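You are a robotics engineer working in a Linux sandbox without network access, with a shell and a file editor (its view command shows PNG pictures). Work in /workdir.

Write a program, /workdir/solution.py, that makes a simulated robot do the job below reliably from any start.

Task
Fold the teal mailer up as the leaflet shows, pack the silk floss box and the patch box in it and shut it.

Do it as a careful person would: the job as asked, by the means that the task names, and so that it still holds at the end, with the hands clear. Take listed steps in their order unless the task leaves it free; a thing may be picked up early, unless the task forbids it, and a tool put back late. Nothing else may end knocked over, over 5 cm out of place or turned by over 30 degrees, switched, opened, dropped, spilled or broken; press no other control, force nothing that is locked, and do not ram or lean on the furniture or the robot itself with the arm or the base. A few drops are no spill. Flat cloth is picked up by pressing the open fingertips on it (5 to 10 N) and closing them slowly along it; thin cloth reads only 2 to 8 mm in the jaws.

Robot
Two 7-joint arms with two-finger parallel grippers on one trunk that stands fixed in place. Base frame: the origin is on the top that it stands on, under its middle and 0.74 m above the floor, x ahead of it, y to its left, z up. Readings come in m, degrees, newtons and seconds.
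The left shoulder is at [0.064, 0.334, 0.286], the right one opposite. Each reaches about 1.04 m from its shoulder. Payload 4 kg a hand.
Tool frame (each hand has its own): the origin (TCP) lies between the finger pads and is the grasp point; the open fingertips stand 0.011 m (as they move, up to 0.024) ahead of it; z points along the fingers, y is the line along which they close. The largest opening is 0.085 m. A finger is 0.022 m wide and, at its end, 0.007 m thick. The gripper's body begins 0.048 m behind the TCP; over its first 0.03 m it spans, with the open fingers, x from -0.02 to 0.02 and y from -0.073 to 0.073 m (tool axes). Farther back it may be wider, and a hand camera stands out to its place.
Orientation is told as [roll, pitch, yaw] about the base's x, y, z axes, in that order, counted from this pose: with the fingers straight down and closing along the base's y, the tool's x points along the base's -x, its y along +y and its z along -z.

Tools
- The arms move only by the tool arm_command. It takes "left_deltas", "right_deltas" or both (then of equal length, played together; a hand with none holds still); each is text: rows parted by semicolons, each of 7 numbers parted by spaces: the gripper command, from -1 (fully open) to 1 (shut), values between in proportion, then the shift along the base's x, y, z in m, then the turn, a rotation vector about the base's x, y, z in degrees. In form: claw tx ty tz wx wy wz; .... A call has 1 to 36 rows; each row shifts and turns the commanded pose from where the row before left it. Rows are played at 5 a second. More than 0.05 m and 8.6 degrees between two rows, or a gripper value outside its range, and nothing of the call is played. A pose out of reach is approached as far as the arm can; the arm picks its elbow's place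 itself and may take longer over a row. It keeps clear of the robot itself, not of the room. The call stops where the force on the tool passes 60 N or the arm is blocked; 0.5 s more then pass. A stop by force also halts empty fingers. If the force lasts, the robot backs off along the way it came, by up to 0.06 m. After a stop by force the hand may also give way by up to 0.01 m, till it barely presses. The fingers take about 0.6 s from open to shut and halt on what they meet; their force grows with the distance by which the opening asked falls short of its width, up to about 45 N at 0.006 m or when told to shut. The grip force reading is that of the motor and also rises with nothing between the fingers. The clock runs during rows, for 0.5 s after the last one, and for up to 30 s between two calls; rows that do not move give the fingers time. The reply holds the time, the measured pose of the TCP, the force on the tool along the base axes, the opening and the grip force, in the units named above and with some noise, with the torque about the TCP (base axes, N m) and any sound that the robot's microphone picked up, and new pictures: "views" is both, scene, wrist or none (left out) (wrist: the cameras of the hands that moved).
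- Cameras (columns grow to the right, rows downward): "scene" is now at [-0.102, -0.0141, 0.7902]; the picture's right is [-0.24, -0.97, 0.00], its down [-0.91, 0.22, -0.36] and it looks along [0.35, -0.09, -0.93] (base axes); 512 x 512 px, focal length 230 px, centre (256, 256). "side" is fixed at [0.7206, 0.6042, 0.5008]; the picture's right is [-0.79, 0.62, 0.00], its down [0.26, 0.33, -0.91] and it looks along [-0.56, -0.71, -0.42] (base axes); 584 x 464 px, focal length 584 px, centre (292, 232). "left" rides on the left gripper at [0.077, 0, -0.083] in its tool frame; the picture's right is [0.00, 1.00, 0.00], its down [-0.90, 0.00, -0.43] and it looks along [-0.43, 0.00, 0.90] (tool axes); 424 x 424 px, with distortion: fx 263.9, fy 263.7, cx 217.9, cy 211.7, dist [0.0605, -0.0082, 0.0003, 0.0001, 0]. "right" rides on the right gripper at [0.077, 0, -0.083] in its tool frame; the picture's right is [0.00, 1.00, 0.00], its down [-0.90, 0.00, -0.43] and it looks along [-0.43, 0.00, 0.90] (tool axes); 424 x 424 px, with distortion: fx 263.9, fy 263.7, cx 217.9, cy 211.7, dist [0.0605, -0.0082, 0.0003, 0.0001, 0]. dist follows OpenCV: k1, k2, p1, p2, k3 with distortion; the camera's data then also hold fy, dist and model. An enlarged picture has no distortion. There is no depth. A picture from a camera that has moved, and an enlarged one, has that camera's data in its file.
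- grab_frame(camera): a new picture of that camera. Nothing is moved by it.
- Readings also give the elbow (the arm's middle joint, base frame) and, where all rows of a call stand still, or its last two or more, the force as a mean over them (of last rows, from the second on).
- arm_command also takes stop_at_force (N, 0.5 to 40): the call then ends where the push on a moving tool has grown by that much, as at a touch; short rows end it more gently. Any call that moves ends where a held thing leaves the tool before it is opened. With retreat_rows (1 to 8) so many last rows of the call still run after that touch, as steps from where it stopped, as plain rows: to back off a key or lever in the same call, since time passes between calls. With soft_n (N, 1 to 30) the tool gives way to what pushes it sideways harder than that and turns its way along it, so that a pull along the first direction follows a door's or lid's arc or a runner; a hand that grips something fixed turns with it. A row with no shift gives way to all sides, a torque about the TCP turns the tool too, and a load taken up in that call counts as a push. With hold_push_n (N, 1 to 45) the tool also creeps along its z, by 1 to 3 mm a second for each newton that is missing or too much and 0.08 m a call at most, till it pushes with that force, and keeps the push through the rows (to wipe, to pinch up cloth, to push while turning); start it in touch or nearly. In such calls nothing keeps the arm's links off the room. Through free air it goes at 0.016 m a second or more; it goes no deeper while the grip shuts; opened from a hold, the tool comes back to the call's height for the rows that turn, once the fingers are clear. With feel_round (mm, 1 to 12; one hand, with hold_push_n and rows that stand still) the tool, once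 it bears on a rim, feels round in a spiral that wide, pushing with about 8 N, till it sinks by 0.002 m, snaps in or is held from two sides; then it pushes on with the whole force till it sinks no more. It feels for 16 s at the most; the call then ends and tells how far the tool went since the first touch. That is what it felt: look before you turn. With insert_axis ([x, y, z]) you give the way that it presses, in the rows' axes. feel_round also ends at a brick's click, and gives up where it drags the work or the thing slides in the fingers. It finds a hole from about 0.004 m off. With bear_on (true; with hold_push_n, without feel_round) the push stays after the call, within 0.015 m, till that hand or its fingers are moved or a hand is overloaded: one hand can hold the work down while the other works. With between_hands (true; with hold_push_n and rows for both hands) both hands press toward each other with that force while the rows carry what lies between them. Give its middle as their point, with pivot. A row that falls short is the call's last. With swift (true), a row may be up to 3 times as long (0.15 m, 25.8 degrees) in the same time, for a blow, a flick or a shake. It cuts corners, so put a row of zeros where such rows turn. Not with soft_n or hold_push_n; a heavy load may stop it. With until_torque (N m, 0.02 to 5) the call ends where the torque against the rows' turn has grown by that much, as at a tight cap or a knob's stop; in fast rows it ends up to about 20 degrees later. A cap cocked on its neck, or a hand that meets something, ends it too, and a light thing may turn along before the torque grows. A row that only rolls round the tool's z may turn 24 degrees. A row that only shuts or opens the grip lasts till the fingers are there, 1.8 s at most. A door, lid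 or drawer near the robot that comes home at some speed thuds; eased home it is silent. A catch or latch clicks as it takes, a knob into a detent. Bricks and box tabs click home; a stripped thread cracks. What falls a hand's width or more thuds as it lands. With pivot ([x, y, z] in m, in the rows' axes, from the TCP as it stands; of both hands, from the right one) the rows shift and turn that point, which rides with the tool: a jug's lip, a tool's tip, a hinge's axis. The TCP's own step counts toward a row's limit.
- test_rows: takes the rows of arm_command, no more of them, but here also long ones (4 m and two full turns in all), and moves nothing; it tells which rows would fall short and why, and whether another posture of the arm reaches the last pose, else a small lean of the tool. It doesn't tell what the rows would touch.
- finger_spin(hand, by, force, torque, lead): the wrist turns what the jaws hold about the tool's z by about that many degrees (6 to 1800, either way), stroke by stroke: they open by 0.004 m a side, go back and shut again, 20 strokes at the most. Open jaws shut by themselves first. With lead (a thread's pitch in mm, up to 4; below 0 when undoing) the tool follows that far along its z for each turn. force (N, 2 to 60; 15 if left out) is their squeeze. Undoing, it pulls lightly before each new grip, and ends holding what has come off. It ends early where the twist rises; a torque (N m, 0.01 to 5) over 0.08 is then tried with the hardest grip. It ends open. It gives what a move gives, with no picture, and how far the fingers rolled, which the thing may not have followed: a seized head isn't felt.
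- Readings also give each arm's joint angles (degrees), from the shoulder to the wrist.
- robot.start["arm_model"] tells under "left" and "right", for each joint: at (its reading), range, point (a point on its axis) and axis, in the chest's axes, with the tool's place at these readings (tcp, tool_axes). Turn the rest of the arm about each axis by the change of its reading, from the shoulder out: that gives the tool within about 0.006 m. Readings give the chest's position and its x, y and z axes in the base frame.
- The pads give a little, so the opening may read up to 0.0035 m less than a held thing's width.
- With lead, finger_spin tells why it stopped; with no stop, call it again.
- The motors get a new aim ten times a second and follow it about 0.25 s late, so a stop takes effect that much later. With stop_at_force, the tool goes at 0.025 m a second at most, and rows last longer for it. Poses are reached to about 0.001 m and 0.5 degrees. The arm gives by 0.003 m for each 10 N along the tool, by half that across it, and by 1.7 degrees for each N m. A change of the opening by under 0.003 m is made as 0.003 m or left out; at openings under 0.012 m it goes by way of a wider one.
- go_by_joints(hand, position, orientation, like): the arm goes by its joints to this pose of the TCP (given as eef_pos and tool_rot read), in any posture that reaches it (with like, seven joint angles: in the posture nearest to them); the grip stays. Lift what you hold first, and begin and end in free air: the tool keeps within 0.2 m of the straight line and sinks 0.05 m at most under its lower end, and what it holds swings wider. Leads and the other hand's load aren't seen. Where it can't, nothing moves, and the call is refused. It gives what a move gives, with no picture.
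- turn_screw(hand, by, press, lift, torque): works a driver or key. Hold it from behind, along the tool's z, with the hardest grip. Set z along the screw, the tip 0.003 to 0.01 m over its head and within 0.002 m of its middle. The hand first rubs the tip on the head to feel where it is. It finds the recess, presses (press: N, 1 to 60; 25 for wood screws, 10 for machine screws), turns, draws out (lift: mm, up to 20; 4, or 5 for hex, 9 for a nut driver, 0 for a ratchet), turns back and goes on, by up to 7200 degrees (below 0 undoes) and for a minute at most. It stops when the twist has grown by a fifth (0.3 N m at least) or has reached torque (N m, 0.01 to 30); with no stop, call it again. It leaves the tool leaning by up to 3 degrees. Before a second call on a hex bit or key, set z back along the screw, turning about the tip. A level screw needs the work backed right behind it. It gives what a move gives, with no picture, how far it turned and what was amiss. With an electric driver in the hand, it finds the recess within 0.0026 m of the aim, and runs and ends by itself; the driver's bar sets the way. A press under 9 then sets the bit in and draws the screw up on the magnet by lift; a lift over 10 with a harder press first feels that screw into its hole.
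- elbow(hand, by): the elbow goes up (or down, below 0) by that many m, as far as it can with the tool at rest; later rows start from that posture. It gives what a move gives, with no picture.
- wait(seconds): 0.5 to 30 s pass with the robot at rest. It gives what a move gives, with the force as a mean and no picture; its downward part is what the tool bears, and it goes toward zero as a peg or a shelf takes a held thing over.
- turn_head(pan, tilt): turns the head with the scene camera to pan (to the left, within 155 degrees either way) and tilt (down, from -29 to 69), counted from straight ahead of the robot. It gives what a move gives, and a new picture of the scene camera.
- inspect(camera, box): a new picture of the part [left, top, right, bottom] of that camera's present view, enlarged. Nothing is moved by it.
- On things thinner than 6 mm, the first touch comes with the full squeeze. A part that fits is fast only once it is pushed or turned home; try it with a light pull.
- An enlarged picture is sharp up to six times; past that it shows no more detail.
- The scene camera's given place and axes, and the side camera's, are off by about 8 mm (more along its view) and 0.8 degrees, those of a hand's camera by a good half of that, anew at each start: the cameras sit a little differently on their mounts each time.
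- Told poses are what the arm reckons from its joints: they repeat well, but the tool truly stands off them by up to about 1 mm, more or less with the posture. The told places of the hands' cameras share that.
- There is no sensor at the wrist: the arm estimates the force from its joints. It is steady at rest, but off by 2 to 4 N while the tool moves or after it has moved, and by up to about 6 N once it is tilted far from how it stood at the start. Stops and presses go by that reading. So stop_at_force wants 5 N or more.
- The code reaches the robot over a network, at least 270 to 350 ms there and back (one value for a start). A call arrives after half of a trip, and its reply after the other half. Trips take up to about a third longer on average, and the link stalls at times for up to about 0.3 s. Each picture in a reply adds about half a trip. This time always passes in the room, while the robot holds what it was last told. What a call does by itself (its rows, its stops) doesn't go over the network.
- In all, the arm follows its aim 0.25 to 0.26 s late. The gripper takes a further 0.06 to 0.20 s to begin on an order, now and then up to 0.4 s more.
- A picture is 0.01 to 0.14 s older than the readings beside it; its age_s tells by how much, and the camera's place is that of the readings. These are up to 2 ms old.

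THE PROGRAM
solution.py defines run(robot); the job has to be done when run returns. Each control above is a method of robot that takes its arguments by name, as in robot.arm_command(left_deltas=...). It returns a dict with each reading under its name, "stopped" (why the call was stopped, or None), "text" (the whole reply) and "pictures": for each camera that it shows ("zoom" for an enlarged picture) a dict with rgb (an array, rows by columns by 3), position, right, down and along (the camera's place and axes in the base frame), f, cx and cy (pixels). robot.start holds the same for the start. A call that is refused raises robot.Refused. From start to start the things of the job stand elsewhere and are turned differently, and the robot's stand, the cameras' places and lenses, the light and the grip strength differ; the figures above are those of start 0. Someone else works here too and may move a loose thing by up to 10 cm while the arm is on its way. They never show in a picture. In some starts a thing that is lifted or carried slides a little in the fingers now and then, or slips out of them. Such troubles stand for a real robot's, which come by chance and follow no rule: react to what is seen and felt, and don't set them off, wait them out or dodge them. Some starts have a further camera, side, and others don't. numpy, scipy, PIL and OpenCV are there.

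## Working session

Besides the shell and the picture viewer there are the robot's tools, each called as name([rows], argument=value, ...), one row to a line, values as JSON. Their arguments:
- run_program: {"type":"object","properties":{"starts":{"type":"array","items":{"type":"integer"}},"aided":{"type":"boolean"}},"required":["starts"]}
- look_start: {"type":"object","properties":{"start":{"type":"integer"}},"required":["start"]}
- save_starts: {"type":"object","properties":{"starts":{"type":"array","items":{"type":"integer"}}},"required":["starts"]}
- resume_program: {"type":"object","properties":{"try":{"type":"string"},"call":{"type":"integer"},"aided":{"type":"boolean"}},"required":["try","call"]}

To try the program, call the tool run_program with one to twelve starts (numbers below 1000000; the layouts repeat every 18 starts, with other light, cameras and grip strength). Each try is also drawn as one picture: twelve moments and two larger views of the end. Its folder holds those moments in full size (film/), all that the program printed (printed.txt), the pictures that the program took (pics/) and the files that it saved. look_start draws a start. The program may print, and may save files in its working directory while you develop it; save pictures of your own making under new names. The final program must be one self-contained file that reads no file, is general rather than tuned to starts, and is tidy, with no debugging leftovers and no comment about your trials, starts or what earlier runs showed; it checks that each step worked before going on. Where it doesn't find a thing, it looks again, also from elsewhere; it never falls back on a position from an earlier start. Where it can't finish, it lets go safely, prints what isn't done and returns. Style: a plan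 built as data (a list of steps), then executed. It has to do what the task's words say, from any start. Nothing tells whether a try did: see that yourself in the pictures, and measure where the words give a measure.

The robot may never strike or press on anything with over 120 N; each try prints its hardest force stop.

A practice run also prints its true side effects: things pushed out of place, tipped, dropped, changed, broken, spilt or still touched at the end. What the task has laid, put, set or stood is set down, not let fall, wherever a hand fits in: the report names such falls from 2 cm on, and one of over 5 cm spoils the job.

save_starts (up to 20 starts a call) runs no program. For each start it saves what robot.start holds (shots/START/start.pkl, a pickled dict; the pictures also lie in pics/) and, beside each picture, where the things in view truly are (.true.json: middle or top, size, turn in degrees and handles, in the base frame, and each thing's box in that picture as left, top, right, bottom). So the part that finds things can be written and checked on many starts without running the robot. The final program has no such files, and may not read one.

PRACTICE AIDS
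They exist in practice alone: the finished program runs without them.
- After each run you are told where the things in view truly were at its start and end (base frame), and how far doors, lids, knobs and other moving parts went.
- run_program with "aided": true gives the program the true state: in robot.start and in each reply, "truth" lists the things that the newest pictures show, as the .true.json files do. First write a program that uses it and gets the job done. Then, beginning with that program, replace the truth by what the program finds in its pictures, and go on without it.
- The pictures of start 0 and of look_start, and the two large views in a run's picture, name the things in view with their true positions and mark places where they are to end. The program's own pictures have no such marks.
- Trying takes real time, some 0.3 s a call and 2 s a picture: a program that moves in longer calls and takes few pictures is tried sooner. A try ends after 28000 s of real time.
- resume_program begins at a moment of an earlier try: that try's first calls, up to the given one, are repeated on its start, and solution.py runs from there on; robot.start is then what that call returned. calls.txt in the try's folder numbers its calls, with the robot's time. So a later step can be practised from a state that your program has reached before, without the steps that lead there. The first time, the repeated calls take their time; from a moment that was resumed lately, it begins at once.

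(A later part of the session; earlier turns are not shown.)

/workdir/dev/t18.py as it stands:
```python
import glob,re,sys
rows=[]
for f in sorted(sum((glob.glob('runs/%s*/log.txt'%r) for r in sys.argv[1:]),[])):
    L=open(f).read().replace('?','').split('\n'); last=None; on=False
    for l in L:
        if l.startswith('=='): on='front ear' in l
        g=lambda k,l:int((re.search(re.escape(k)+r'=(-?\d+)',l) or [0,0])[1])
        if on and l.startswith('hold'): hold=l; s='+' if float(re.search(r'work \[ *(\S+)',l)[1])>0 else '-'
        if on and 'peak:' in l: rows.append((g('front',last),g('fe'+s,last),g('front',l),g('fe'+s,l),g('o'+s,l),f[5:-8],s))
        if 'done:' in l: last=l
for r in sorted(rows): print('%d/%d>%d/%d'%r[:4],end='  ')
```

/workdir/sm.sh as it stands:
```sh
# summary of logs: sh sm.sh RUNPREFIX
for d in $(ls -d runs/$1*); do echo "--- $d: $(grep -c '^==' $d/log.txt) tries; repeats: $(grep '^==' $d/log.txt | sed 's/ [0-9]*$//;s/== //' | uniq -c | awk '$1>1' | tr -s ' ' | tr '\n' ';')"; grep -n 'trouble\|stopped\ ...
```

run_program(starts=[136,137,138,139,140,141,142,143], aided=true)

```text
start 136: the program ran to its end; ended at 1328 s after 542 calls; force stops 0; side effects: none; picture: runs/106_start136/film.png
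truly, at the start (base frame, m): teal mailer middle [0.195, -0.258, 0.002], turned 112.0 degrees; silk floss box middle [0.138, -0.595, 0.008], turned 169.0 degrees; teal mailer inside top [0.191, -0.259, 0.003], turned 112.0 degrees; patch box middle [0.246, -0.01, 0.008], turned 79.0 degrees; teal mailer right front ear middle [0.225, -0.136, 0.002], turned to -0.0 degrees (shut 90.0, open 0.0); teal mailer front wall middle [0.265, -0.229, 0.002], turned to 0.0 degrees (shut 90.0, open 0.0); teal mailer right wall top middle [0.14, -0.125, 0.002], turned to -0.0 degrees (shut 90.0, open 0.0); teal mailer right outer wall middle [0.152, -0.154, 0.002], turned to -0.0 degrees (shut 90.0, open 0.0); teal mailer right inner wall middle [0.128, -0.096, 0.002], turned to -0.0 degrees (shut 90.0, open 0.0); sequin pot middle [-0.318, -0.76, 0.031], turned 76.0 degrees; teal mailer left front ear middle [0.302, -0.322, 0.002], turned to -0.0 degrees (shut 90.0, open 0.0)
truly, at the end (base frame, m): teal mailer middle [0.193, 0.06, 0.002], turned 64.0 degrees; silk floss box middle [0.192, 0.056, 0.011], turned -118.0 degrees; teal mailer inside top [0.189, 0.062, 0.003], turned 64.0 degrees; patch box middle [0.191, 0.058, 0.027], turned 64.0 degrees; teal mailer right wall top middle [0.228, 0.132, 0.058], turned to 94.6 degrees (shut 90.0, open 0.0); teal mailer right lid wing middle [0.221, 0.122, 0.036], turned to 101.0 degrees (shut 90.0, open 0.0); teal mailer right outer wall middle [0.229, 0.135, 0.03], turned to 89.5 degrees (shut 90.0, open 0.0); teal mailer right inner wall middle [0.226, 0.129, 0.03], turned to 84.7 degrees (shut 90.0, open 0.0); teal mailer right front ear middle [0.252, 0.12, 0.029], turned to 89.4 degrees (shut 90.0, open 0.0); teal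 mailer lid middle [0.192, 0.06, 0.056], turned to 91.5 degrees (shut 90.0, open 0.0); teal mailer right back ear middle [0.204, 0.144, 0.028], turned to 89.4 degrees (shut 90.0, open 0.0); teal mailer front wall middle [0.236, 0.039, 0.03], turned to 89.1 degrees (shut 90.0, open 0.0); teal mailer tuck flap middle [0.233, 0.04, 0.029], turned to 88.0 degrees (shut 90.0, open 0.0); teal mailer back wall middle [0.15, 0.081, 0.03], turned to 91.3 degrees (shut 90.0, open 0.0); teal mailer left wall top middle [0.157, -0.012, 0.058], turned to 94.2 degrees (shut 90.0, open 0.0); teal mailer left front ear middle [0.182, -0.024, 0.029], turned to 89.4 degrees (shut 90.0, open 0.0)
truly, parts that move: teal mailer right front ear turns from 90 (shut) to 0 (open) degrees: -0 at the start, -39.9 to 172 on the way, 89.4 at the end; teal mailer front wall turns from 90 (shut) to 0 (open) degrees: 0 at the start, 0 to 149.9 on the way, 89.1 at the end; teal mailer right wall top turns from 90 (shut) to 0 (open) degrees: -0 at the start, -0 to 95 on the way, 94.6 at the end; teal mailer right outer wall turns from 90 (shut) to 0 (open) degrees: -0 at the start, -0 to 91.8 on the way, 89.5 at the end; teal mailer right inner wall turns from 90 (shut) to 0 (open) degrees: -0 at the start, -0.1 to 109.9 on the way, 84.7 at the end; teal mailer left front ear turns from 90 (shut) to 0 (open) degrees: -0 at the start, -39.9 to 164.4 on the way, 89.4 at the end; teal mailer right back ear turns from 90 (shut) to 0 (open) degrees: 0 at the start, -23.3 to 164 on the way, 89.4 at the end; teal mailer left inner wall turns from 90 (shut) to 0 (open) degrees: -0 at the start, -0 to 109.1 on the way, 85 at the end

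start 137: the program ran to its end; ended at 1371 s after 539 calls; force stops 0; side effects: none; picture: runs/106_start137/film.png
truly, at the start (base frame, m): teal mailer middle [0.154, 0.148, 0.002], turned 73.0 degrees; silk floss box middle [0.248, -0.195, 0.008], turned -2.0 degrees; teal mailer inside top [0.15, 0.149, 0.003], turned 73.0 degrees; patch box middle [0.047, 0.554, 0.008], turned 35.0 degrees; teal mailer left front ear middle [0.196, 0.031, 0.002], turned to -0.0 degrees (shut 90.0, open 0.0); teal mailer front wall middle [0.226, 0.126, 0.002], turned to 0.0 degrees (shut 90.0, open 0.0); teal mailer right front ear middle [0.254, 0.223, 0.002], turned to -0.0 degrees (shut 90.0, open 0.0); teal mailer left outer wall middle [0.121, 0.041, 0.002], turned to -0.0 degrees (shut 90.0, open 0.0); teal mailer left wall top middle [0.112, 0.011, 0.002], turned to -0.0 degrees (shut 90.0, open 0.0); teal mailer left inner wall middle [0.103, -0.019, 0.002], turned to -0.0 degrees (shut 90.0, open 0.0); teal mailer right outer wall middle [0.187, 0.255, 0.002], turned to -0.0 degrees (shut 90.0, open 0.0); teal mailer left back ear middle [0.053, 0.074, 0.002], turned to 0.0 degrees (shut 90.0, open 0.0); teal mailer right wall top middle [0.196, 0.286, 0.002], turned to -0.0 degrees (shut 90.0, open 0.0); teal mailer back wall middle [0.081, 0.171, 0.002], turned to -0.0 degrees (shut 90.0, open 0.0); carded pouch middle [-0.281, 0.632, 0.026], turned 93.0 degrees; teal mailer right inner wall middle [0.205, 0.316, 0.002], turned to -0.0 degrees (shut 90.0, open 0.0)
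truly, at the end (base frame, m): teal mailer middle [0.193, -0.061, 0.002], turned 116.0 degrees; silk floss box middle [0.194, -0.059, 0.011], turned -61.0 degrees; teal mailer inside top [0.19, -0.063, 0.003], turned 116.0 degrees; patch box middle [0.192, -0.062, 0.027], turned -63.0 degrees; teal mailer left wall top middle [0.229, -0.133, 0.058], turned to 94.2 degrees (shut 90.0, open 0.0); teal mailer left lid wing middle [0.222, -0.123, 0.036], turned to 101.0 degrees (shut 90.0, open 0.0); teal mailer left outer wall middle [0.23, -0.136, 0.03], turned to 89.5 degrees (shut 90.0, open 0.0); teal mailer left inner wall middle [0.227, -0.129, 0.03], turned to 85.0 degrees (shut 90.0, open 0.0); teal mailer left front ear middle [0.253, -0.121, 0.029], turned to 89.4 degrees (shut 90.0, open 0.0); teal mailer lid middle [0.193, -0.061, 0.056], turned to 91.5 degrees (shut 90.0, open 0.0); teal mailer left back ear middle [0.205, -0.144, 0.028], turned to 89.4 degrees (shut 90.0, open 0.0); teal mailer front wall middle [0.236, -0.04, 0.03], turned to 89.1 degrees (shut 90.0, open 0.0); teal mailer tuck flap middle [0.234, -0.041, 0.029], turned to 88.0 degrees (shut 90.0, open 0.0); teal mailer back wall middle [0.151, -0.082, 0.03], turned to 91.3 degrees (shut 90.0, open 0.0); teal mailer right wall top middle [0.158, 0.011, 0.058], turned to 94.2 degrees (shut 90.0, open 0.0); teal mailer right front ear middle [0.182, 0.023, 0.029], turned to 89.4 degrees (shut 90.0, open 0.0)
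truly, parts that move: teal mailer left front ear turns from 90 (shut) to 0 (open) degrees: -0 at the start, -38 to 171.9 on the way, 89.4 at the end; teal mailer front wall turns from 90 (shut) to 0 (open) degrees: 0 at the start, 0 to 149.4 on the way, 89.1 at the end; teal mailer right front ear turns from 90 (shut) to 0 (open) degrees: -0 at the start, -38 to 167.3 on the way, 89.4 at the end; teal mailer left outer wall turns from 90 (shut) to 0 (open) degrees: -0 at the start, -0.1 to 91.6 on the way, 89.5 at the end; teal mailer left wall top turns from 90 (shut) to 0 (open) degrees: -0 at the start, -0 to 94.5 on the way, 94.2 at the end; teal mailer left inner wall turns from 90 (shut) to 0 (open) degrees: -0 at the start, -0 to 109.2 on the way, 85 at the end; teal mailer right outer wall turns from 90 (shut) to 0 (open) degrees: -0 at the start, -2.1 to 90.8 on the way, 89.5 at the end; teal mailer left back ear turns from 90 (shut) to 0 (open) degrees: 0 at the start, -24.4 to 162.3 on the way, 89.4 at the end

start 138: the program ran to its end; ended at 1171 s after 483 calls; force stops 0; side effects: none; picture: runs/106_start138/film.png
truly, at the start (base frame, m): teal mailer middle [0.161, -0.068, 0.002], turned -121.0 degrees; silk floss box middle [0.189, 0.223, 0.008], turned -108.0 degrees; teal mailer inside top [0.164, -0.07, 0.003], turned -121.0 degrees; patch box middle [0.171, -0.306, 0.008], turned -159.0 degrees; mailer leaflet middle [0.521, -0.097, 0.133], turned -93.0 degrees; ribbon reel middle [0.59, -0.271, 0.531], turned -96.0 degrees; teal mailer left lid wing middle [0.337, -0.065, 0.002], turned to 0.0 degrees (shut 90.0, open 0.0); teal mailer left back ear middle [0.276, -0.02, 0.002], turned to 0.0 degrees (shut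 90.0, open 0.0); teal mailer left inner wall middle [0.25, 0.082, 0.002], turned to -0.0 degrees (shut 90.0, open 0.0); teal mailer left wall top middle [0.234, 0.056, 0.002], turned to -0.0 degrees (shut 90.0, open 0.0); ribbon reel middle [0.59, -0.079, 0.531], turned -90.0 degrees; ribbon reel middle [0.59, 0.098, 0.531], turned -85.0 degrees; teal mailer left outer wall middle [0.218, 0.028, 0.002], turned to -0.0 degrees (shut 90.0, open 0.0); teal mailer lid middle [0.29, -0.145, 0.002], turned to -0.0 degrees (shut 90.0, open 0.0); teal mailer back wall middle [0.226, -0.107, 0.002], turned to -0.0 degrees (shut 90.0, open 0.0); teal mailer tuck flap middle [0.351, -0.181, 0.002], turned to -0.0 degrees (shut 90.0, open 0.0)
truly, at the end (base frame, m): teal mailer middle [0.183, 0.06, 0.002], turned 108.0 degrees; silk floss box middle [0.18, -0.561, 0.008], turned -105.0 degrees; teal mailer inside top [0.179, 0.059, 0.003], turned 108.0 degrees; patch box middle [0.181, 0.48, 0.008], turned -157.0 degrees; teal mailer tuck flap middle [0.143, 0.047, 0.173], turned to 25.0 degrees (shut 90.0, open 0.0); teal mailer right lid wing middle [0.105, 0.132, 0.104], turned to -1.1 degrees (shut 90.0, open 0.0); teal mailer left lid wing middle [0.163, -0.043, 0.104], turned to 0.9 degrees (shut 90.0, open 0.0); teal mailer right inner wall middle [0.154, 0.147, 0.06], turned to 64.2 degrees (shut 90.0, open 0.0); teal mailer lid middle [0.134, 0.045, 0.104], turned to 1.5 degrees (shut 90.0, open 0.0); teal mailer right wall top middle [0.146, 0.173, 0.05], turned to 48.6 degrees (shut 90.0, open 0.0); teal mailer right front ear middle [0.187, 0.146, 0.031], turned to 88.6 degrees (shut 90.0, open 0.0); teal mailer front wall middle [0.231, 0.076, 0.029], turned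 to 82.1 degrees (shut 90.0, open 0.0); teal mailer right outer wall middle [0.151, 0.156, 0.024], turned to 51.5 degrees (shut 90.0, open 0.0); teal mailer left inner wall middle [0.236, -0.104, 0.013], turned to 1.7 degrees (shut 90.0, open 0.0); teal mailer right back ear middle [0.13, 0.129, 0.029], turned to 84.2 degrees (shut 90.0, open 0.0); teal mailer left wall top middle [0.227, -0.076, 0.003], turned to 16.7 degrees (shut 90.0, open 0.0)
truly, parts that move: teal mailer left lid wing turns from 90 (shut) to 0 (open) degrees: 0 at the start, 0 to 1.1 on the way, 0.9 at the end; teal mailer left back ear turns from 90 (shut) to 0 (open) degrees: 0 at the start, -22.7 to 161.3 on the way, 82.4 at the end; teal mailer left inner wall turns from 90 (shut) to 0 (open) degrees: -0 at the start, -0 to 16.1 on the way, 1.7 at the end; teal mailer left wall top turns from 90 (shut) to 0 (open) degrees: -0 at the start, -0.8 to 43.3 on the way, 16.7 at the end; teal mailer left outer wall turns from 90 (shut) to 0 (open) degrees: -0 at the start, -1.5 to 3.1 on the way, -0 at the end; teal mailer lid turns from 90 (shut) to 0 (open) degrees: -0 at the start, -0 to 8.8 on the way, 1.5 at the end; teal mailer back wall turns from 90 (shut) to 0 (open) degrees: -0 at the start, -0.1 to 145.9 on the way, 87.4 at the end; teal mailer tuck flap turns from 90 (shut) to 0 (open) degrees: -0 at the start, -0 to 54.5 on the way, 25 at the end

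start 139: the program ran to its end; ended at 1408 s after 573 calls; force stops 0; side effects: none; picture: runs/106_start139/film.png
truly, at the start (base frame, m): teal mailer middle [0.154, 0.119, 0.002], turned 139.0 degrees; silk floss box middle [0.139, -0.146, 0.008], turned -159.0 degrees; teal mailer inside top [0.151, 0.116, 0.003], turned 139.0 degrees; patch box middle [0.197, 0.439, 0.008], turned -103.0 degrees; teal mailer left inner wall middle [0.285, 0.003, 0.002], turned to -0.0 degrees (shut 90.0, open 0.0); teal mailer left wall top middle [0.261, 0.024, 0.002], turned to -0.0 degrees (shut 90.0, open 0.0); teal mailer left front ear middle [0.278, 0.108, 0.002], turned to -0.0 degrees (shut 90.0, open 0.0); teal mailer left outer wall middle [0.238, 0.045, 0.002], turned to -0.0 degrees (shut 90.0, open 0.0); teal mailer left back ear middle [0.179, -0.003, 0.002], turned to 0.0 degrees (shut 90.0, open 0.0); teal mailer front wall middle [0.204, 0.176, 0.002], turned to 0.0 degrees (shut 90.0, open 0.0); teal mailer left lid wing middle [0.123, -0.055, 0.002], turned to 0.0 degrees (shut 90.0, open 0.0); teal mailer back wall middle [0.103, 0.062, 0.002], turned to -0.0 degrees (shut 90.0, open 0.0); teal mailer lid middle [0.054, 0.006, 0.002], turned to -0.0 degrees (shut 90.0, open 0.0); teal mailer right front ear middle [0.128, 0.241, 0.002], turned to -0.0 degrees (shut 90.0, open 0.0); teal mailer right outer wall middle [0.07, 0.193, 0.002], turned to -0.0 degrees (shut 90.0, open 0.0)
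truly, at the end (base frame, m): teal mailer middle [0.191, 0.062, 0.002], turned 63.0 degrees; silk floss box middle [0.191, 0.061, 0.011], turned -118.0 degrees; teal mailer inside top [0.187, 0.064, 0.003], turned 63.0 degrees; patch box middle [0.189, 0.062, 0.027], turned -117.0 degrees; teal mailer right wall top middle [0.227, 0.133, 0.058], turned to 94.3 degrees (shut 90.0, open 0.0); teal mailer right lid wing middle [0.22, 0.123, 0.036], turned to 100.9 degrees (shut 90.0, open 0.0); teal mailer right outer wall middle [0.228, 0.136, 0.03], turned to 89.5 degrees (shut 90.0, open 0.0); teal mailer right inner wall middle [0.225, 0.13, 0.03], turned to 85.0 degrees (shut 90.0, open 0.0); teal mailer right front ear middle [0.251, 0.121, 0.029], turned to 89.4 degrees (shut 90.0, open 0.0); teal mailer lid middle [0.19, 0.062, 0.056], turned to 91.5 degrees (shut 90.0, open 0.0); teal mailer right back ear middle [0.203, 0.145, 0.028], turned to 89.4 degrees (shut 90.0, open 0.0); teal mailer front wall middle [0.233, 0.04, 0.03], turned to 89.1 degrees (shut 90.0, open 0.0); teal mailer tuck flap middle [0.231, 0.042, 0.029], turned to 88.0 degrees (shut 90.0, open 0.0); teal mailer back wall middle [0.149, 0.083, 0.03], turned to 91.3 degrees (shut 90.0, open 0.0); teal mailer left wall top middle [0.155, -0.01, 0.058], turned to 94.2 degrees (shut 90.0, open 0.0); teal mailer left front ear middle [0.179, -0.022, 0.029], turned to 89.4 degrees (shut 90.0, open 0.0)
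truly, parts that move: teal mailer left inner wall turns from 90 (shut) to 0 (open) degrees: -0 at the start, -0 to 109.4 on the way, 85 at the end; teal mailer left wall top turns from 90 (shut) to 0 (open) degrees: -0 at the start, -0 to 94.7 on the way, 94.2 at the end; teal mailer left front ear turns from 90 (shut) to 0 (open) degrees: -0 at the start, -39.4 to 169.6 on the way, 89.4 at the end; teal mailer left outer wall turns from 90 (shut) to 0 (open) degrees: -0 at the start, -2.1 to 90.6 on the way, 89.5 at the end; teal mailer left back ear turns from 90 (shut) to 0 (open) degrees: 0 at the start, -22.4 to 160.9 on the way, 89.4 at the end; teal mailer front wall turns from 90 (shut) to 0 (open) degrees: 0 at the start, 0 to 149.7 on the way, 89.1 at the end; teal mailer left lid wing turns from 90 (shut) to 0 (open) degrees: 0 at the start, 0 to 172 on the way, 101 at the end; teal mailer back wall turns from 90 (shut) to 0 (open) degrees: -0 at the start, -0.1 to 145.8 on the way, 91.3 at the end

start 140: the program ran to its end; ended at 1346 s after 532 calls; force stops 0; side effects: none; picture: runs/106_start140/film.png
truly, at the start (base frame, m): teal mailer middle [0.204, 0.042, 0.002], turned -176.0 degrees; silk floss box middle [0.192, 0.253, 0.008], turned -159.0 degrees; teal mailer inside top [0.204, 0.038, 0.003], turned -176.0 degrees; patch box middle [0.035, -0.21, 0.008], turned -172.0 degrees; mailer leaflet middle [0.511, -0.188, 0.133], turned -88.0 degrees; teal mailer left inner wall middle [0.379, 0.053, 0.002], turned to -0.0 degrees (shut 90.0, open 0.0); teal mailer left back ear middle [0.309, -0.026, 0.002], turned to 0.0 degrees (shut 90.0, open 0.0); teal mailer left wall top middle [0.348, 0.051, 0.002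], turned to -0.0 degrees (shut 90.0, open 0.0); teal mailer left lid wing middle [0.306, -0.102, 0.002], turned to 0.0 degrees (shut 90.0, open 0.0); teal mailer left outer wall middle [0.316, 0.049, 0.002], turned to -0.0 degrees (shut 90.0, open 0.0); ribbon reel middle [0.59, 0.279, 0.531], turned -91.0 degrees; bead pot middle [0.573, 0.29, 0.031], turned -83.0 degrees; teal mailer left front ear middle [0.3, 0.122, 0.002], turned to -0.0 degrees (shut 90.0, open 0.0); ribbon reel middle [0.59, 0.098, 0.531], turned -85.0 degrees; teal mailer back wall middle [0.209, -0.034, 0.002], turned to -0.0 degrees (shut 90.0, open 0.0); teal mailer lid middle [0.213, -0.108, 0.002], turned to -0.0 degrees (shut 90.0, open 0.0)
truly, at the end (base frame, m): teal mailer middle [0.191, 0.062, 0.002], turned 61.0 degrees; silk floss box middle [0.192, 0.062, 0.011], turned 59.0 degrees; teal mailer inside top [0.188, 0.064, 0.003], turned 61.0 degrees; patch box middle [0.19, 0.061, 0.027], turned 61.0 degrees; teal mailer right wall top middle [0.23, 0.132, 0.058], turned to 94.2 degrees (shut 90.0, open 0.0); teal mailer right lid wing middle [0.223, 0.122, 0.036], turned to 101.0 degrees (shut 90.0, open 0.0); teal mailer right outer wall middle [0.232, 0.135, 0.03], turned to 89.5 degrees (shut 90.0, open 0.0); teal mailer right inner wall middle [0.228, 0.129, 0.03], turned to 85.1 degrees (shut 90.0, open 0.0); teal mailer right front ear middle [0.254, 0.119, 0.029], turned to 89.4 degrees (shut 90.0, open 0.0); teal mailer right back ear middle [0.207, 0.145, 0.028], turned to 89.4 degrees (shut 90.0, open 0.0); teal mailer lid middle [0.191, 0.062, 0.056], turned to 91.5 degrees (shut 90.0, open 0.0); teal mailer front wall middle [0.233, 0.039, 0.03], turned to 89.1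 degrees (shut 90.0, open 0.0); teal mailer tuck flap middle [0.231, 0.04, 0.029], turned to 88.0 degrees (shut 90.0, open 0.0); teal mailer back wall middle [0.15, 0.085, 0.03], turned to 91.3 degrees (shut 90.0, open 0.0); mailer leaflet middle [0.511, -0.188, 0.133], turned -88.0 degrees; teal mailer left wall top middle [0.153, -0.008, 0.058], turned to 94.5 degrees (shut 90.0, open 0.0)
truly, parts that move: teal mailer left inner wall turns from 90 (shut) to 0 (open) degrees: -0 at the start, -0 to 110.1 on the way, 84.7 at the end; teal mailer left back ear turns from 90 (shut) to 0 (open) degrees: 0 at the start, -23.6 to 163 on the way, 89.4 at the end; teal mailer left wall top turns from 90 (shut) to 0 (open) degrees: -0 at the start, -0.8 to 94.8 on the way, 94.5 at the end; teal mailer left lid wing turns from 90 (shut) to 0 (open) degrees: 0 at the start, 0 to 172 on the way, 101.1 at the end; teal mailer left outer wall turns from 90 (shut) to 0 (open) degrees: -0 at the start, -1.9 to 90.5 on the way, 89.5 at the end; teal mailer left front ear turns from 90 (shut) to 0 (open) degrees: -0 at the start, -37.4 to 164.4 on the way, 89.4 at the end; teal mailer back wall turns from 90 (shut) to 0 (open) degrees: -0 at the start, -0 to 146.3 on the way, 91.3 at the end; teal mailer lid turns from 90 (shut) to 0 (open) degrees: -0 at the start, -72.3 to 91.5 on the way, 91.5 at the end

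start 141: the program ran to its end; ended at 1321 s after 546 calls; force stops 0; side effects: none; picture: runs/106_start141/film.png
truly, at the start (base frame, m): teal mailer middle [0.146, -0.089, 0.002], turned 171.0 degrees; silk floss box middle [0.091, 0.117, 0.008], turned -119.0 degrees; teal mailer inside top [0.146, -0.093, 0.003], turned 171.0 degrees; patch box middle [0.07, -0.55, 0.008], turned 1.0 degrees; mailer leaflet middle [0.453, -0.246, 0.133], turned -109.0 degrees; teal mailer left inner wall middle [0.319, -0.115, 0.002], turned to -0.0 degrees (shut 90.0, open 0.0); teal mailer left wall top middle [0.289, -0.11, 0.002], turned to -0.0 degrees (shut 90.0, open 0.0); teal mailer left front ear middle [0.257, -0.03, 0.002], turned to -0.0 degrees (shut 90.0, open 0.0); teal mailer left outer wall middle [0.257, -0.106, 0.002], turned to -0.0 degrees (shut 90.0, open 0.0); teal mailer left back ear middle [0.234, -0.177, 0.002], turned to 0.0 degrees (shut 90.0, open 0.0); bead pot middle [0.573, 0.09, 0.031], turned -83.0 degrees; teal mailer front wall middle [0.158, -0.014, 0.002], turned to 0.0 degrees (shut 90.0, open 0.0); teal mailer left lid wing middle [0.215, -0.251, 0.002], turned to 0.0 degrees (shut 90.0, open 0.0); teal mailer back wall middle [0.135, -0.164, 0.002], turned to -0.0 degrees (shut 90.0, open 0.0); sequin pot middle [0.568, 0.21, 0.031], turned -104.0 degrees; teal mailer lid middle [0.124, -0.237, 0.002], turned to -0.0 degrees (shut 90.0, open 0.0)
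truly, at the end (base frame, m): teal mailer middle [0.191, 0.061, 0.002], turned 63.0 degrees; silk floss box middle [0.193, 0.061, 0.011], turned 60.0 degrees; teal mailer inside top [0.187, 0.063, 0.003], turned 63.0 degrees; patch box middle [0.189, 0.061, 0.027], turned 62.0 degrees; teal mailer right wall top middle [0.227, 0.133, 0.058], turned to 94.4 degrees (shut 90.0, open 0.0); teal mailer right lid wing middle [0.221, 0.123, 0.036], turned to 101.0 degrees (shut 90.0, open 0.0); teal mailer right outer wall middle [0.229, 0.136, 0.03], turned to 89.5 degrees (shut 90.0, open 0.0); teal mailer right inner wall middle [0.226, 0.129, 0.03], turned to 84.9 degrees (shut 90.0, open 0.0); teal mailer right front ear middle [0.252, 0.12, 0.029], turned to 89.4 degrees (shut 90.0, open 0.0); teal mailer right back ear middle [0.204, 0.145, 0.028], turned to 89.4 degrees (shut 90.0, open 0.0); mailer leaflet middle [0.453, -0.246, 0.133], turned -109.0 degrees; teal mailer lid middle [0.19, 0.062, 0.056], turned to 91.5 degrees (shut 90.0, open 0.0); teal mailer front wall middle [0.233, 0.039, 0.03], turned to 89.1 degrees (shut 90.0, open 0.0); teal mailer tuck flap middle [0.231, 0.041, 0.029], turned to 88.0 degrees (shut 90.0, open 0.0); teal mailer back wall middle [0.149, 0.083, 0.03], turned to 91.3 degrees (shut 90.0, open 0.0); teal mailer left wall top middle [0.154, -0.01, 0.058], turned to 94.6 degrees (shut 90.0, open 0.0)
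truly, parts that move: teal mailer left inner wall turns from 90 (shut) to 0 (open) degrees: -0 at the start, -0 to 108.6 on the way, 84.6 at the end; teal mailer left wall top turns from 90 (shut) to 0 (open) degrees: -0 at the start, -1 to 94.9 on the way, 94.6 at the end; teal mailer left front ear turns from 90 (shut) to 0 (open) degrees: -0 at the start, -35.8 to 166.4 on the way, 89.4 at the end; teal mailer left outer wall turns from 90 (shut) to 0 (open) degrees: -0 at the start, -2 to 90.5 on the way, 89.5 at the end; teal mailer left back ear turns from 90 (shut) to 0 (open) degrees: 0 at the start, -24.8 to 161.8 on the way, 89.4 at the end; teal mailer front wall turns from 90 (shut) to 0 (open) degrees: 0 at the start, 0 to 148.9 on the way, 89.1 at the end; teal mailer left lid wing turns from 90 (shut) to 0 (open) degrees: 0 at the start, 0 to 172 on the way, 101 at the end; teal mailer back wall turns from 90 (shut) to 0 (open) degrees: -0 at the start, -0.1 to 146.7 on the way, 91.3 at the end

start 142: the program ran to its end; ended at 1323 s after 530 calls; force stops 0; side effects: none; picture: runs/106_start142/film.png
truly, at the start (base frame, m): teal mailer middle [0.129, 0.148, 0.002], turned 144.0 degrees; silk floss box middle [0.131, -0.163, 0.008], turned 113.0 degrees; teal mailer inside top [0.126, 0.145, 0.003], turned 144.0 degrees; patch box middle [0.204, 0.369, 0.008], turned -79.0 degrees; teal mailer left inner wall middle [0.27, 0.045, 0.002], turned to -0.0 degrees (shut 90.0, open 0.0); teal mailer left wall top middle [0.245, 0.063, 0.002], turned to -0.0 degrees (shut 90.0, open 0.0); teal mailer left outer wall middle [0.219, 0.082, 0.002], turned to -0.0 degrees (shut 90.0, open 0.0); teal mailer left front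 ear middle [0.254, 0.149, 0.002], turned to -0.0 degrees (shut 90.0, open 0.0); teal mailer left back ear middle [0.166, 0.029, 0.002], turned to 0.0 degrees (shut 90.0, open 0.0); teal mailer left lid wing middle [0.115, -0.028, 0.002], turned to 0.0 degrees (shut 90.0, open 0.0); teal mailer front wall middle [0.173, 0.209, 0.002], turned to 0.0 degrees (shut 90.0, open 0.0); teal mailer back wall middle [0.084, 0.087, 0.002], turned to -0.0 degrees (shut 90.0, open 0.0)
truly, at the end (base frame, m): teal mailer middle [0.191, 0.064, 0.002], turned 64.0 degrees; silk floss box middle [0.191, 0.063, 0.011], turned 62.0 degrees; teal mailer inside top [0.187, 0.066, 0.003], turned 64.0 degrees; patch box middle [0.191, 0.065, 0.027], turned 64.0 degrees; teal mailer right wall top middle [0.226, 0.136, 0.058], turned to 94.6 degrees (shut 90.0, open 0.0); teal mailer right lid wing middle [0.22, 0.126, 0.036], turned to 100.9 degrees (shut 90.0, open 0.0); teal mailer right outer wall middle [0.228, 0.139, 0.03], turned to 89.5 degrees (shut 90.0, open 0.0); teal mailer right inner wall middle [0.225, 0.133, 0.03], turned to 84.7 degrees (shut 90.0, open 0.0); teal mailer right front ear middle [0.251, 0.124, 0.029], turned to 89.4 degrees (shut 90.0, open 0.0); teal mailer lid middle [0.191, 0.064, 0.056], turned to 91.5 degrees (shut 90.0, open 0.0); teal mailer right back ear middle [0.203, 0.148, 0.028], turned to 89.4 degrees (shut 90.0, open 0.0); teal mailer front wall middle [0.234, 0.043, 0.03], turned to 89.1 degrees (shut 90.0, open 0.0); teal mailer tuck flap middle [0.231, 0.044, 0.029], turned to 88.0 degrees (shut 90.0, open 0.0); teal mailer back wall middle [0.149, 0.085, 0.03], turned to 91.3 degrees (shut 90.0, open 0.0); teal mailer left wall top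 middle [0.155, -0.008, 0.058], turned to 94.5 degrees (shut 90.0, open 0.0); teal mailer left front ear middle [0.18, -0.02, 0.029], turned to 89.4 degrees (shut 90.0, open 0.0)
truly, parts that move: teal mailer left inner wall turns from 90 (shut) to 0 (open) degrees: -0 at the start, -0.8 to 109.9 on the way, 84.8 at the end; teal mailer left wall top turns from 90 (shut) to 0 (open) degrees: -0 at the start, -0.7 to 94.9 on the way, 94.5 at the end; teal mailer left outer wall turns from 90 (shut) to 0 (open) degrees: -0 at the start, -2 to 90.5 on the way, 89.5 at the end; teal mailer left front ear turns from 90 (shut) to 0 (open) degrees: -0 at the start, -41.3 to 165 on the way, 89.4 at the end; teal mailer left back ear turns from 90 (shut) to 0 (open) degrees: 0 at the start, -24.1 to 163.7 on the way, 89.4 at the end; teal mailer left lid wing turns from 90 (shut) to 0 (open) degrees: 0 at the start, 0 to 172 on the way, 101 at the end; teal mailer front wall turns from 90 (shut) to 0 (open) degrees: 0 at the start, 0 to 150.2 on the way, 89.1 at the end; teal mailer back wall turns from 90 (shut) to 0 (open) degrees: -0 at the start, -0.1 to 146.4 on the way, 91.3 at the end

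start 143: the program ran to its end; ended at 1380 s after 543 calls; force stops 0; side effects: none; picture: runs/106_start143/film.png
truly, at the start (base frame, m): teal mailer middle [0.073, -0.18, 0.002], turned -93.0 degrees; silk floss box middle [0.26, 0.013, 0.008], turned 13.0 degrees; teal mailer inside top [0.077, -0.181, 0.003], turned -93.0 degrees; patch box middle [0.196, -0.396, 0.008], turned 70.0 degrees; mailer leaflet middle [0.521, -0.078, 0.133], turned -89.0 degrees; ribbon reel middle [0.59, -0.371, 0.531], turned -96.0 degrees; teal mailer tuck flap middle [0.294, -0.191, 0.002], turned to -0.0 degrees (shut 90.0, open 0.0); ribbon reel middle [0.59, -0.002, 0.531], turned -85.0 degrees; ribbon reel middle [0.59, -0.179, 0.531], turned -90.0 degrees; teal mailer left lid wing middle [0.228, -0.095, 0.002], turned to 0.0 degrees (shut 90.0, open 0.0); carded pouch middle [0.531, -0.682, 0.026], turned -87.0 degrees; teal mailer lid middle [0.223, -0.188, 0.002], turned to -0.0 degrees (shut 90.0, open 0.0); carded pouch middle [0.531, -0.681, 0.009], turned -91.0 degrees; bead pot middle [0.573, 0.19, 0.031], turned -83.0 degrees; teal mailer left back ear middle [0.152, -0.084, 0.002], turned to 0.0 degrees (shut 90.0, open 0.0); teal mailer right lid wing middle [0.219, -0.28, 0.002], turned to 0.0 degrees (shut 90.0, open 0.0)
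truly, at the end (base frame, m): teal mailer middle [0.192, -0.056, 0.002], turned 120.0 degrees; silk floss box middle [0.192, -0.056, 0.011], turned -61.0 degrees; teal mailer inside top [0.188, -0.058, 0.003], turned 120.0 degrees; patch box middle [0.193, -0.058, 0.027], turned -60.0 degrees; teal mailer left wall top middle [0.232, -0.125, 0.058], turned to 94.6 degrees (shut 90.0, open 0.0); teal mailer left lid wing middle [0.225, -0.116, 0.036], turned to 101.0 degrees (shut 90.0, open 0.0); teal mailer left outer wall middle [0.234, -0.128, 0.03], turned to 89.5 degrees (shut 90.0, open 0.0); teal mailer left inner wall middle [0.23, -0.122, 0.03], turned to 84.7 degrees (shut 90.0, open 0.0); teal mailer left front ear middle [0.256, -0.112, 0.029], turned to 89.4 degrees (shut 90.0, open 0.0); teal mailer lid middle [0.191, -0.056, 0.056], turned to 91.5 degrees (shut 90.0, open 0.0); teal mailer back wall middle [0.151, -0.08, 0.03], turned to 91.2 degrees (shut 90.0, open 0.0); teal mailer tuck flap middle [0.23, -0.034, 0.029], turned to 88.0 degrees (shut 90.0, open 0.0); teal mailer front wall middle [0.233, -0.032, 0.03], turned to 89.3 degrees (shut 90.0, open 0.0); teal mailer right wall top middle [0.151, 0.013, 0.058], turned to 94.2 degrees (shut 90.0, open 0.0); teal mailer right front ear middle [0.175, 0.027, 0.029], turned to 89.4 degrees (shut 90.0, open 0.0); teal mailer right outer wall middle [0.15, 0.016, 0.03], turned to 89.5 degrees (shut 90.0, open 0.0)
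truly, parts that move: teal mailer tuck flap turns from 90 (shut) to 0 (open) degrees: -0 at the start, -0.1 to 114.3 on the way, 88 at the end; teal mailer left lid wing turns from 90 (shut) to 0 (open) degrees: 0 at the start, 0 to 172 on the way, 101 at the end; teal mailer lid turns from 90 (shut) to 0 (open) degrees: -0 at the start, -72.3 to 91.5 on the way, 91.5 at the end; teal mailer left back ear turns from 90 (shut) to 0 (open) degrees: 0 at the start, -22.1 to 162 on the way, 89.4 at the end; teal mailer right lid wing turns from 90 (shut) to 0 (open) degrees: 0 at the start, 0 to 172 on the way, 101 at the end; teal mailer back wall turns from 90 (shut) to 0 (open) degrees: -0 at the start, -0.1 to 145.7 on the way, 91.2 at the end; teal mailer left outer wall turns from 90 (shut) to 0 (open) degrees: -0 at the start, -0.1 to 92 on the way, 89.5 at the end; teal mailer left wall top turns from 90 (shut) to 0 (open) degrees: -0 at the start, -0 to 95.1 on the way, 94.6 at the end
```

```bash
cd /workdir; sh sm.sh 106 150 6; python3 dev/t18.py 106
```

```text
--- runs/106_start136: 30 tries; repeats:  6 slide the blank within reach of both hands; 2 fold a wing of the lid in;
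2:PLACE 0 [ 0.1944 -0.2617] 110 (array([ 0.1929, -0.2552]), 113, 'err [-2.1  2.8] 0.6 ')
102:   ! 341 ['heard: click']
118:   ! 403 ['heard: click']
--- runs/106_start137: 29 tries; repeats:  5 slide the blank within reach of both hands; 2 fold a wing of the lid in;
2:PLACE 0 [0.1698 0.1383] 70 (array([0.1706, 0.1414]), 74, 'err [16.6 -6.6] 1.4 ')
110:   ! 337 ['heard: click']
135:   ! 402 ['heard: click']
176:TIGHT left -0.0071 [0.0605 0.5649 0.1076] [ 0.2112 -0.0702  0.2207]
--- runs/106_start138: 29 tries; repeats:  4 slide the blank within reach of both hands; 2 roll a side wall in and lock it; 6 raise a side wall;
8:   fits silk floss box [(array([0.192, 0.223, 0.008]), np.float64(1.0), np.float64(0.98)), (array([0.191, 0.223, 0.008]), np.float64(1.0), np.float6
123:trouble with the step 'raise a side wall': the hands cannot both reach the mailer
127:trouble with the step 'raise a side wall': the hands cannot both reach the mailer
131:trouble with the step 'raise a side wall': the hands cannot both reach the mailer
135:trouble with the step 'raise a side wall': the hands cannot both reach the mailer
139:trouble with the step 'raise a side wall': the hands cannot both reach the mailer
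--- runs/106_start139: 30 tries; repeats:  3 slide the blank within reach of both hands; 3 lift the front wall; 2 fold a wing of the lid in; 2 pack the patch box;
123:   ! 355 ['heard: click']
143:   ! 418 ['heard: click']
--- runs/106_start140: 29 tries; repeats:  2 clear the patch box out of the way; 3 slide the blank within reach of both hands; 2 fold a wing of the lid in;
2:PLACE 0 [0.2142 0.0494] -180 (array([0.2123, 0.0499]), -176, 'err [8.3 7.9] -0.4 ')
20:   ! 40 ['stopped in row 27 (right hand): the held thing left the tool; the commanded pose is now the measured one']
22:trouble with the step 'clear the silk floss box out of the way': the right hand was stopped: stopped in row 27 (right hand): the held thing left th
115:   ! 335 ['heard: click']
135:   ! 398 ['heard: click']
--- runs/106_start141: 30 tries; repeats:  4 slide the blank within reach of both hands; 2 lift an inner wall; 2 fold a wing of the lid in; 2 pack the patch box;
10:   fits patch box [(array([ 0.073, -0.545,  0.008]), np.float64(1.0), np.float64(0.73)), (array([ 0.087, -0.537,  0.008]), np.float64(1.0), np.floa
91:   ! 316 ['heard: click']
96:trouble with the step 'lift an inner wall': the hands cannot both reach the mailer
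106:   borne 0.942
111:   ! 392 ['heard: click']
121:   borne 0.945
--- runs/106_start142: 29 tries; repeats:  4 slide the blank within reach of both hands; 2 fold a wing of the lid in; 2 pack the silk floss box;
4:PLACE 0 [0.1352 0.1432] 140 (array([0.1345, 0.1452]), 145, 'err [ 5.5 -2.8] 0.6 ')
10:   fits silk floss box [(array([ 0.131, -0.16 ,  0.008]), np.float64(1.0), np.float64(0.98)), (array([ 0.131, -0.161,  0.008]), np.float64(1.0), np
19:TIGHT left -0.0084 [ 0.1383 -0.1819  0.1079] [0.1874 0.5413 0.1084]
108:   ! 324 ['heard: click']
123:   ! 386 ['heard: click']
158:trouble with the step 'pack the silk floss box': the silk floss box is not in the hand
--- runs/106_start143: 31 tries; repeats:  7 slide the blank within reach of both hands; 2 fold a wing of the lid in;
3:PLACE 0 [ 0.0611 -0.1778] -90 (array([ 0.063 , -0.1743]), -93, 'err [-10.    5.7] 0.2 ')
117:   ! 348 ['heard: click']
137:   ! 411 ['heard: click']
153:   borne 0.945
163:   borne 0.939
66/-12>65/172  67/-13>65/172  67/-12>65/172  67/-12>65/172  67/-11>66/171  69/-14>65/172  69/-14>66/172  69/-14>66/172  82/-18>69/164  82/-17>68/170  82/-16>68/167  82/-16>69/164  82/-15>68/166  82/-15>68/166  83/-19>69/165  83/-16>69/167  
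```

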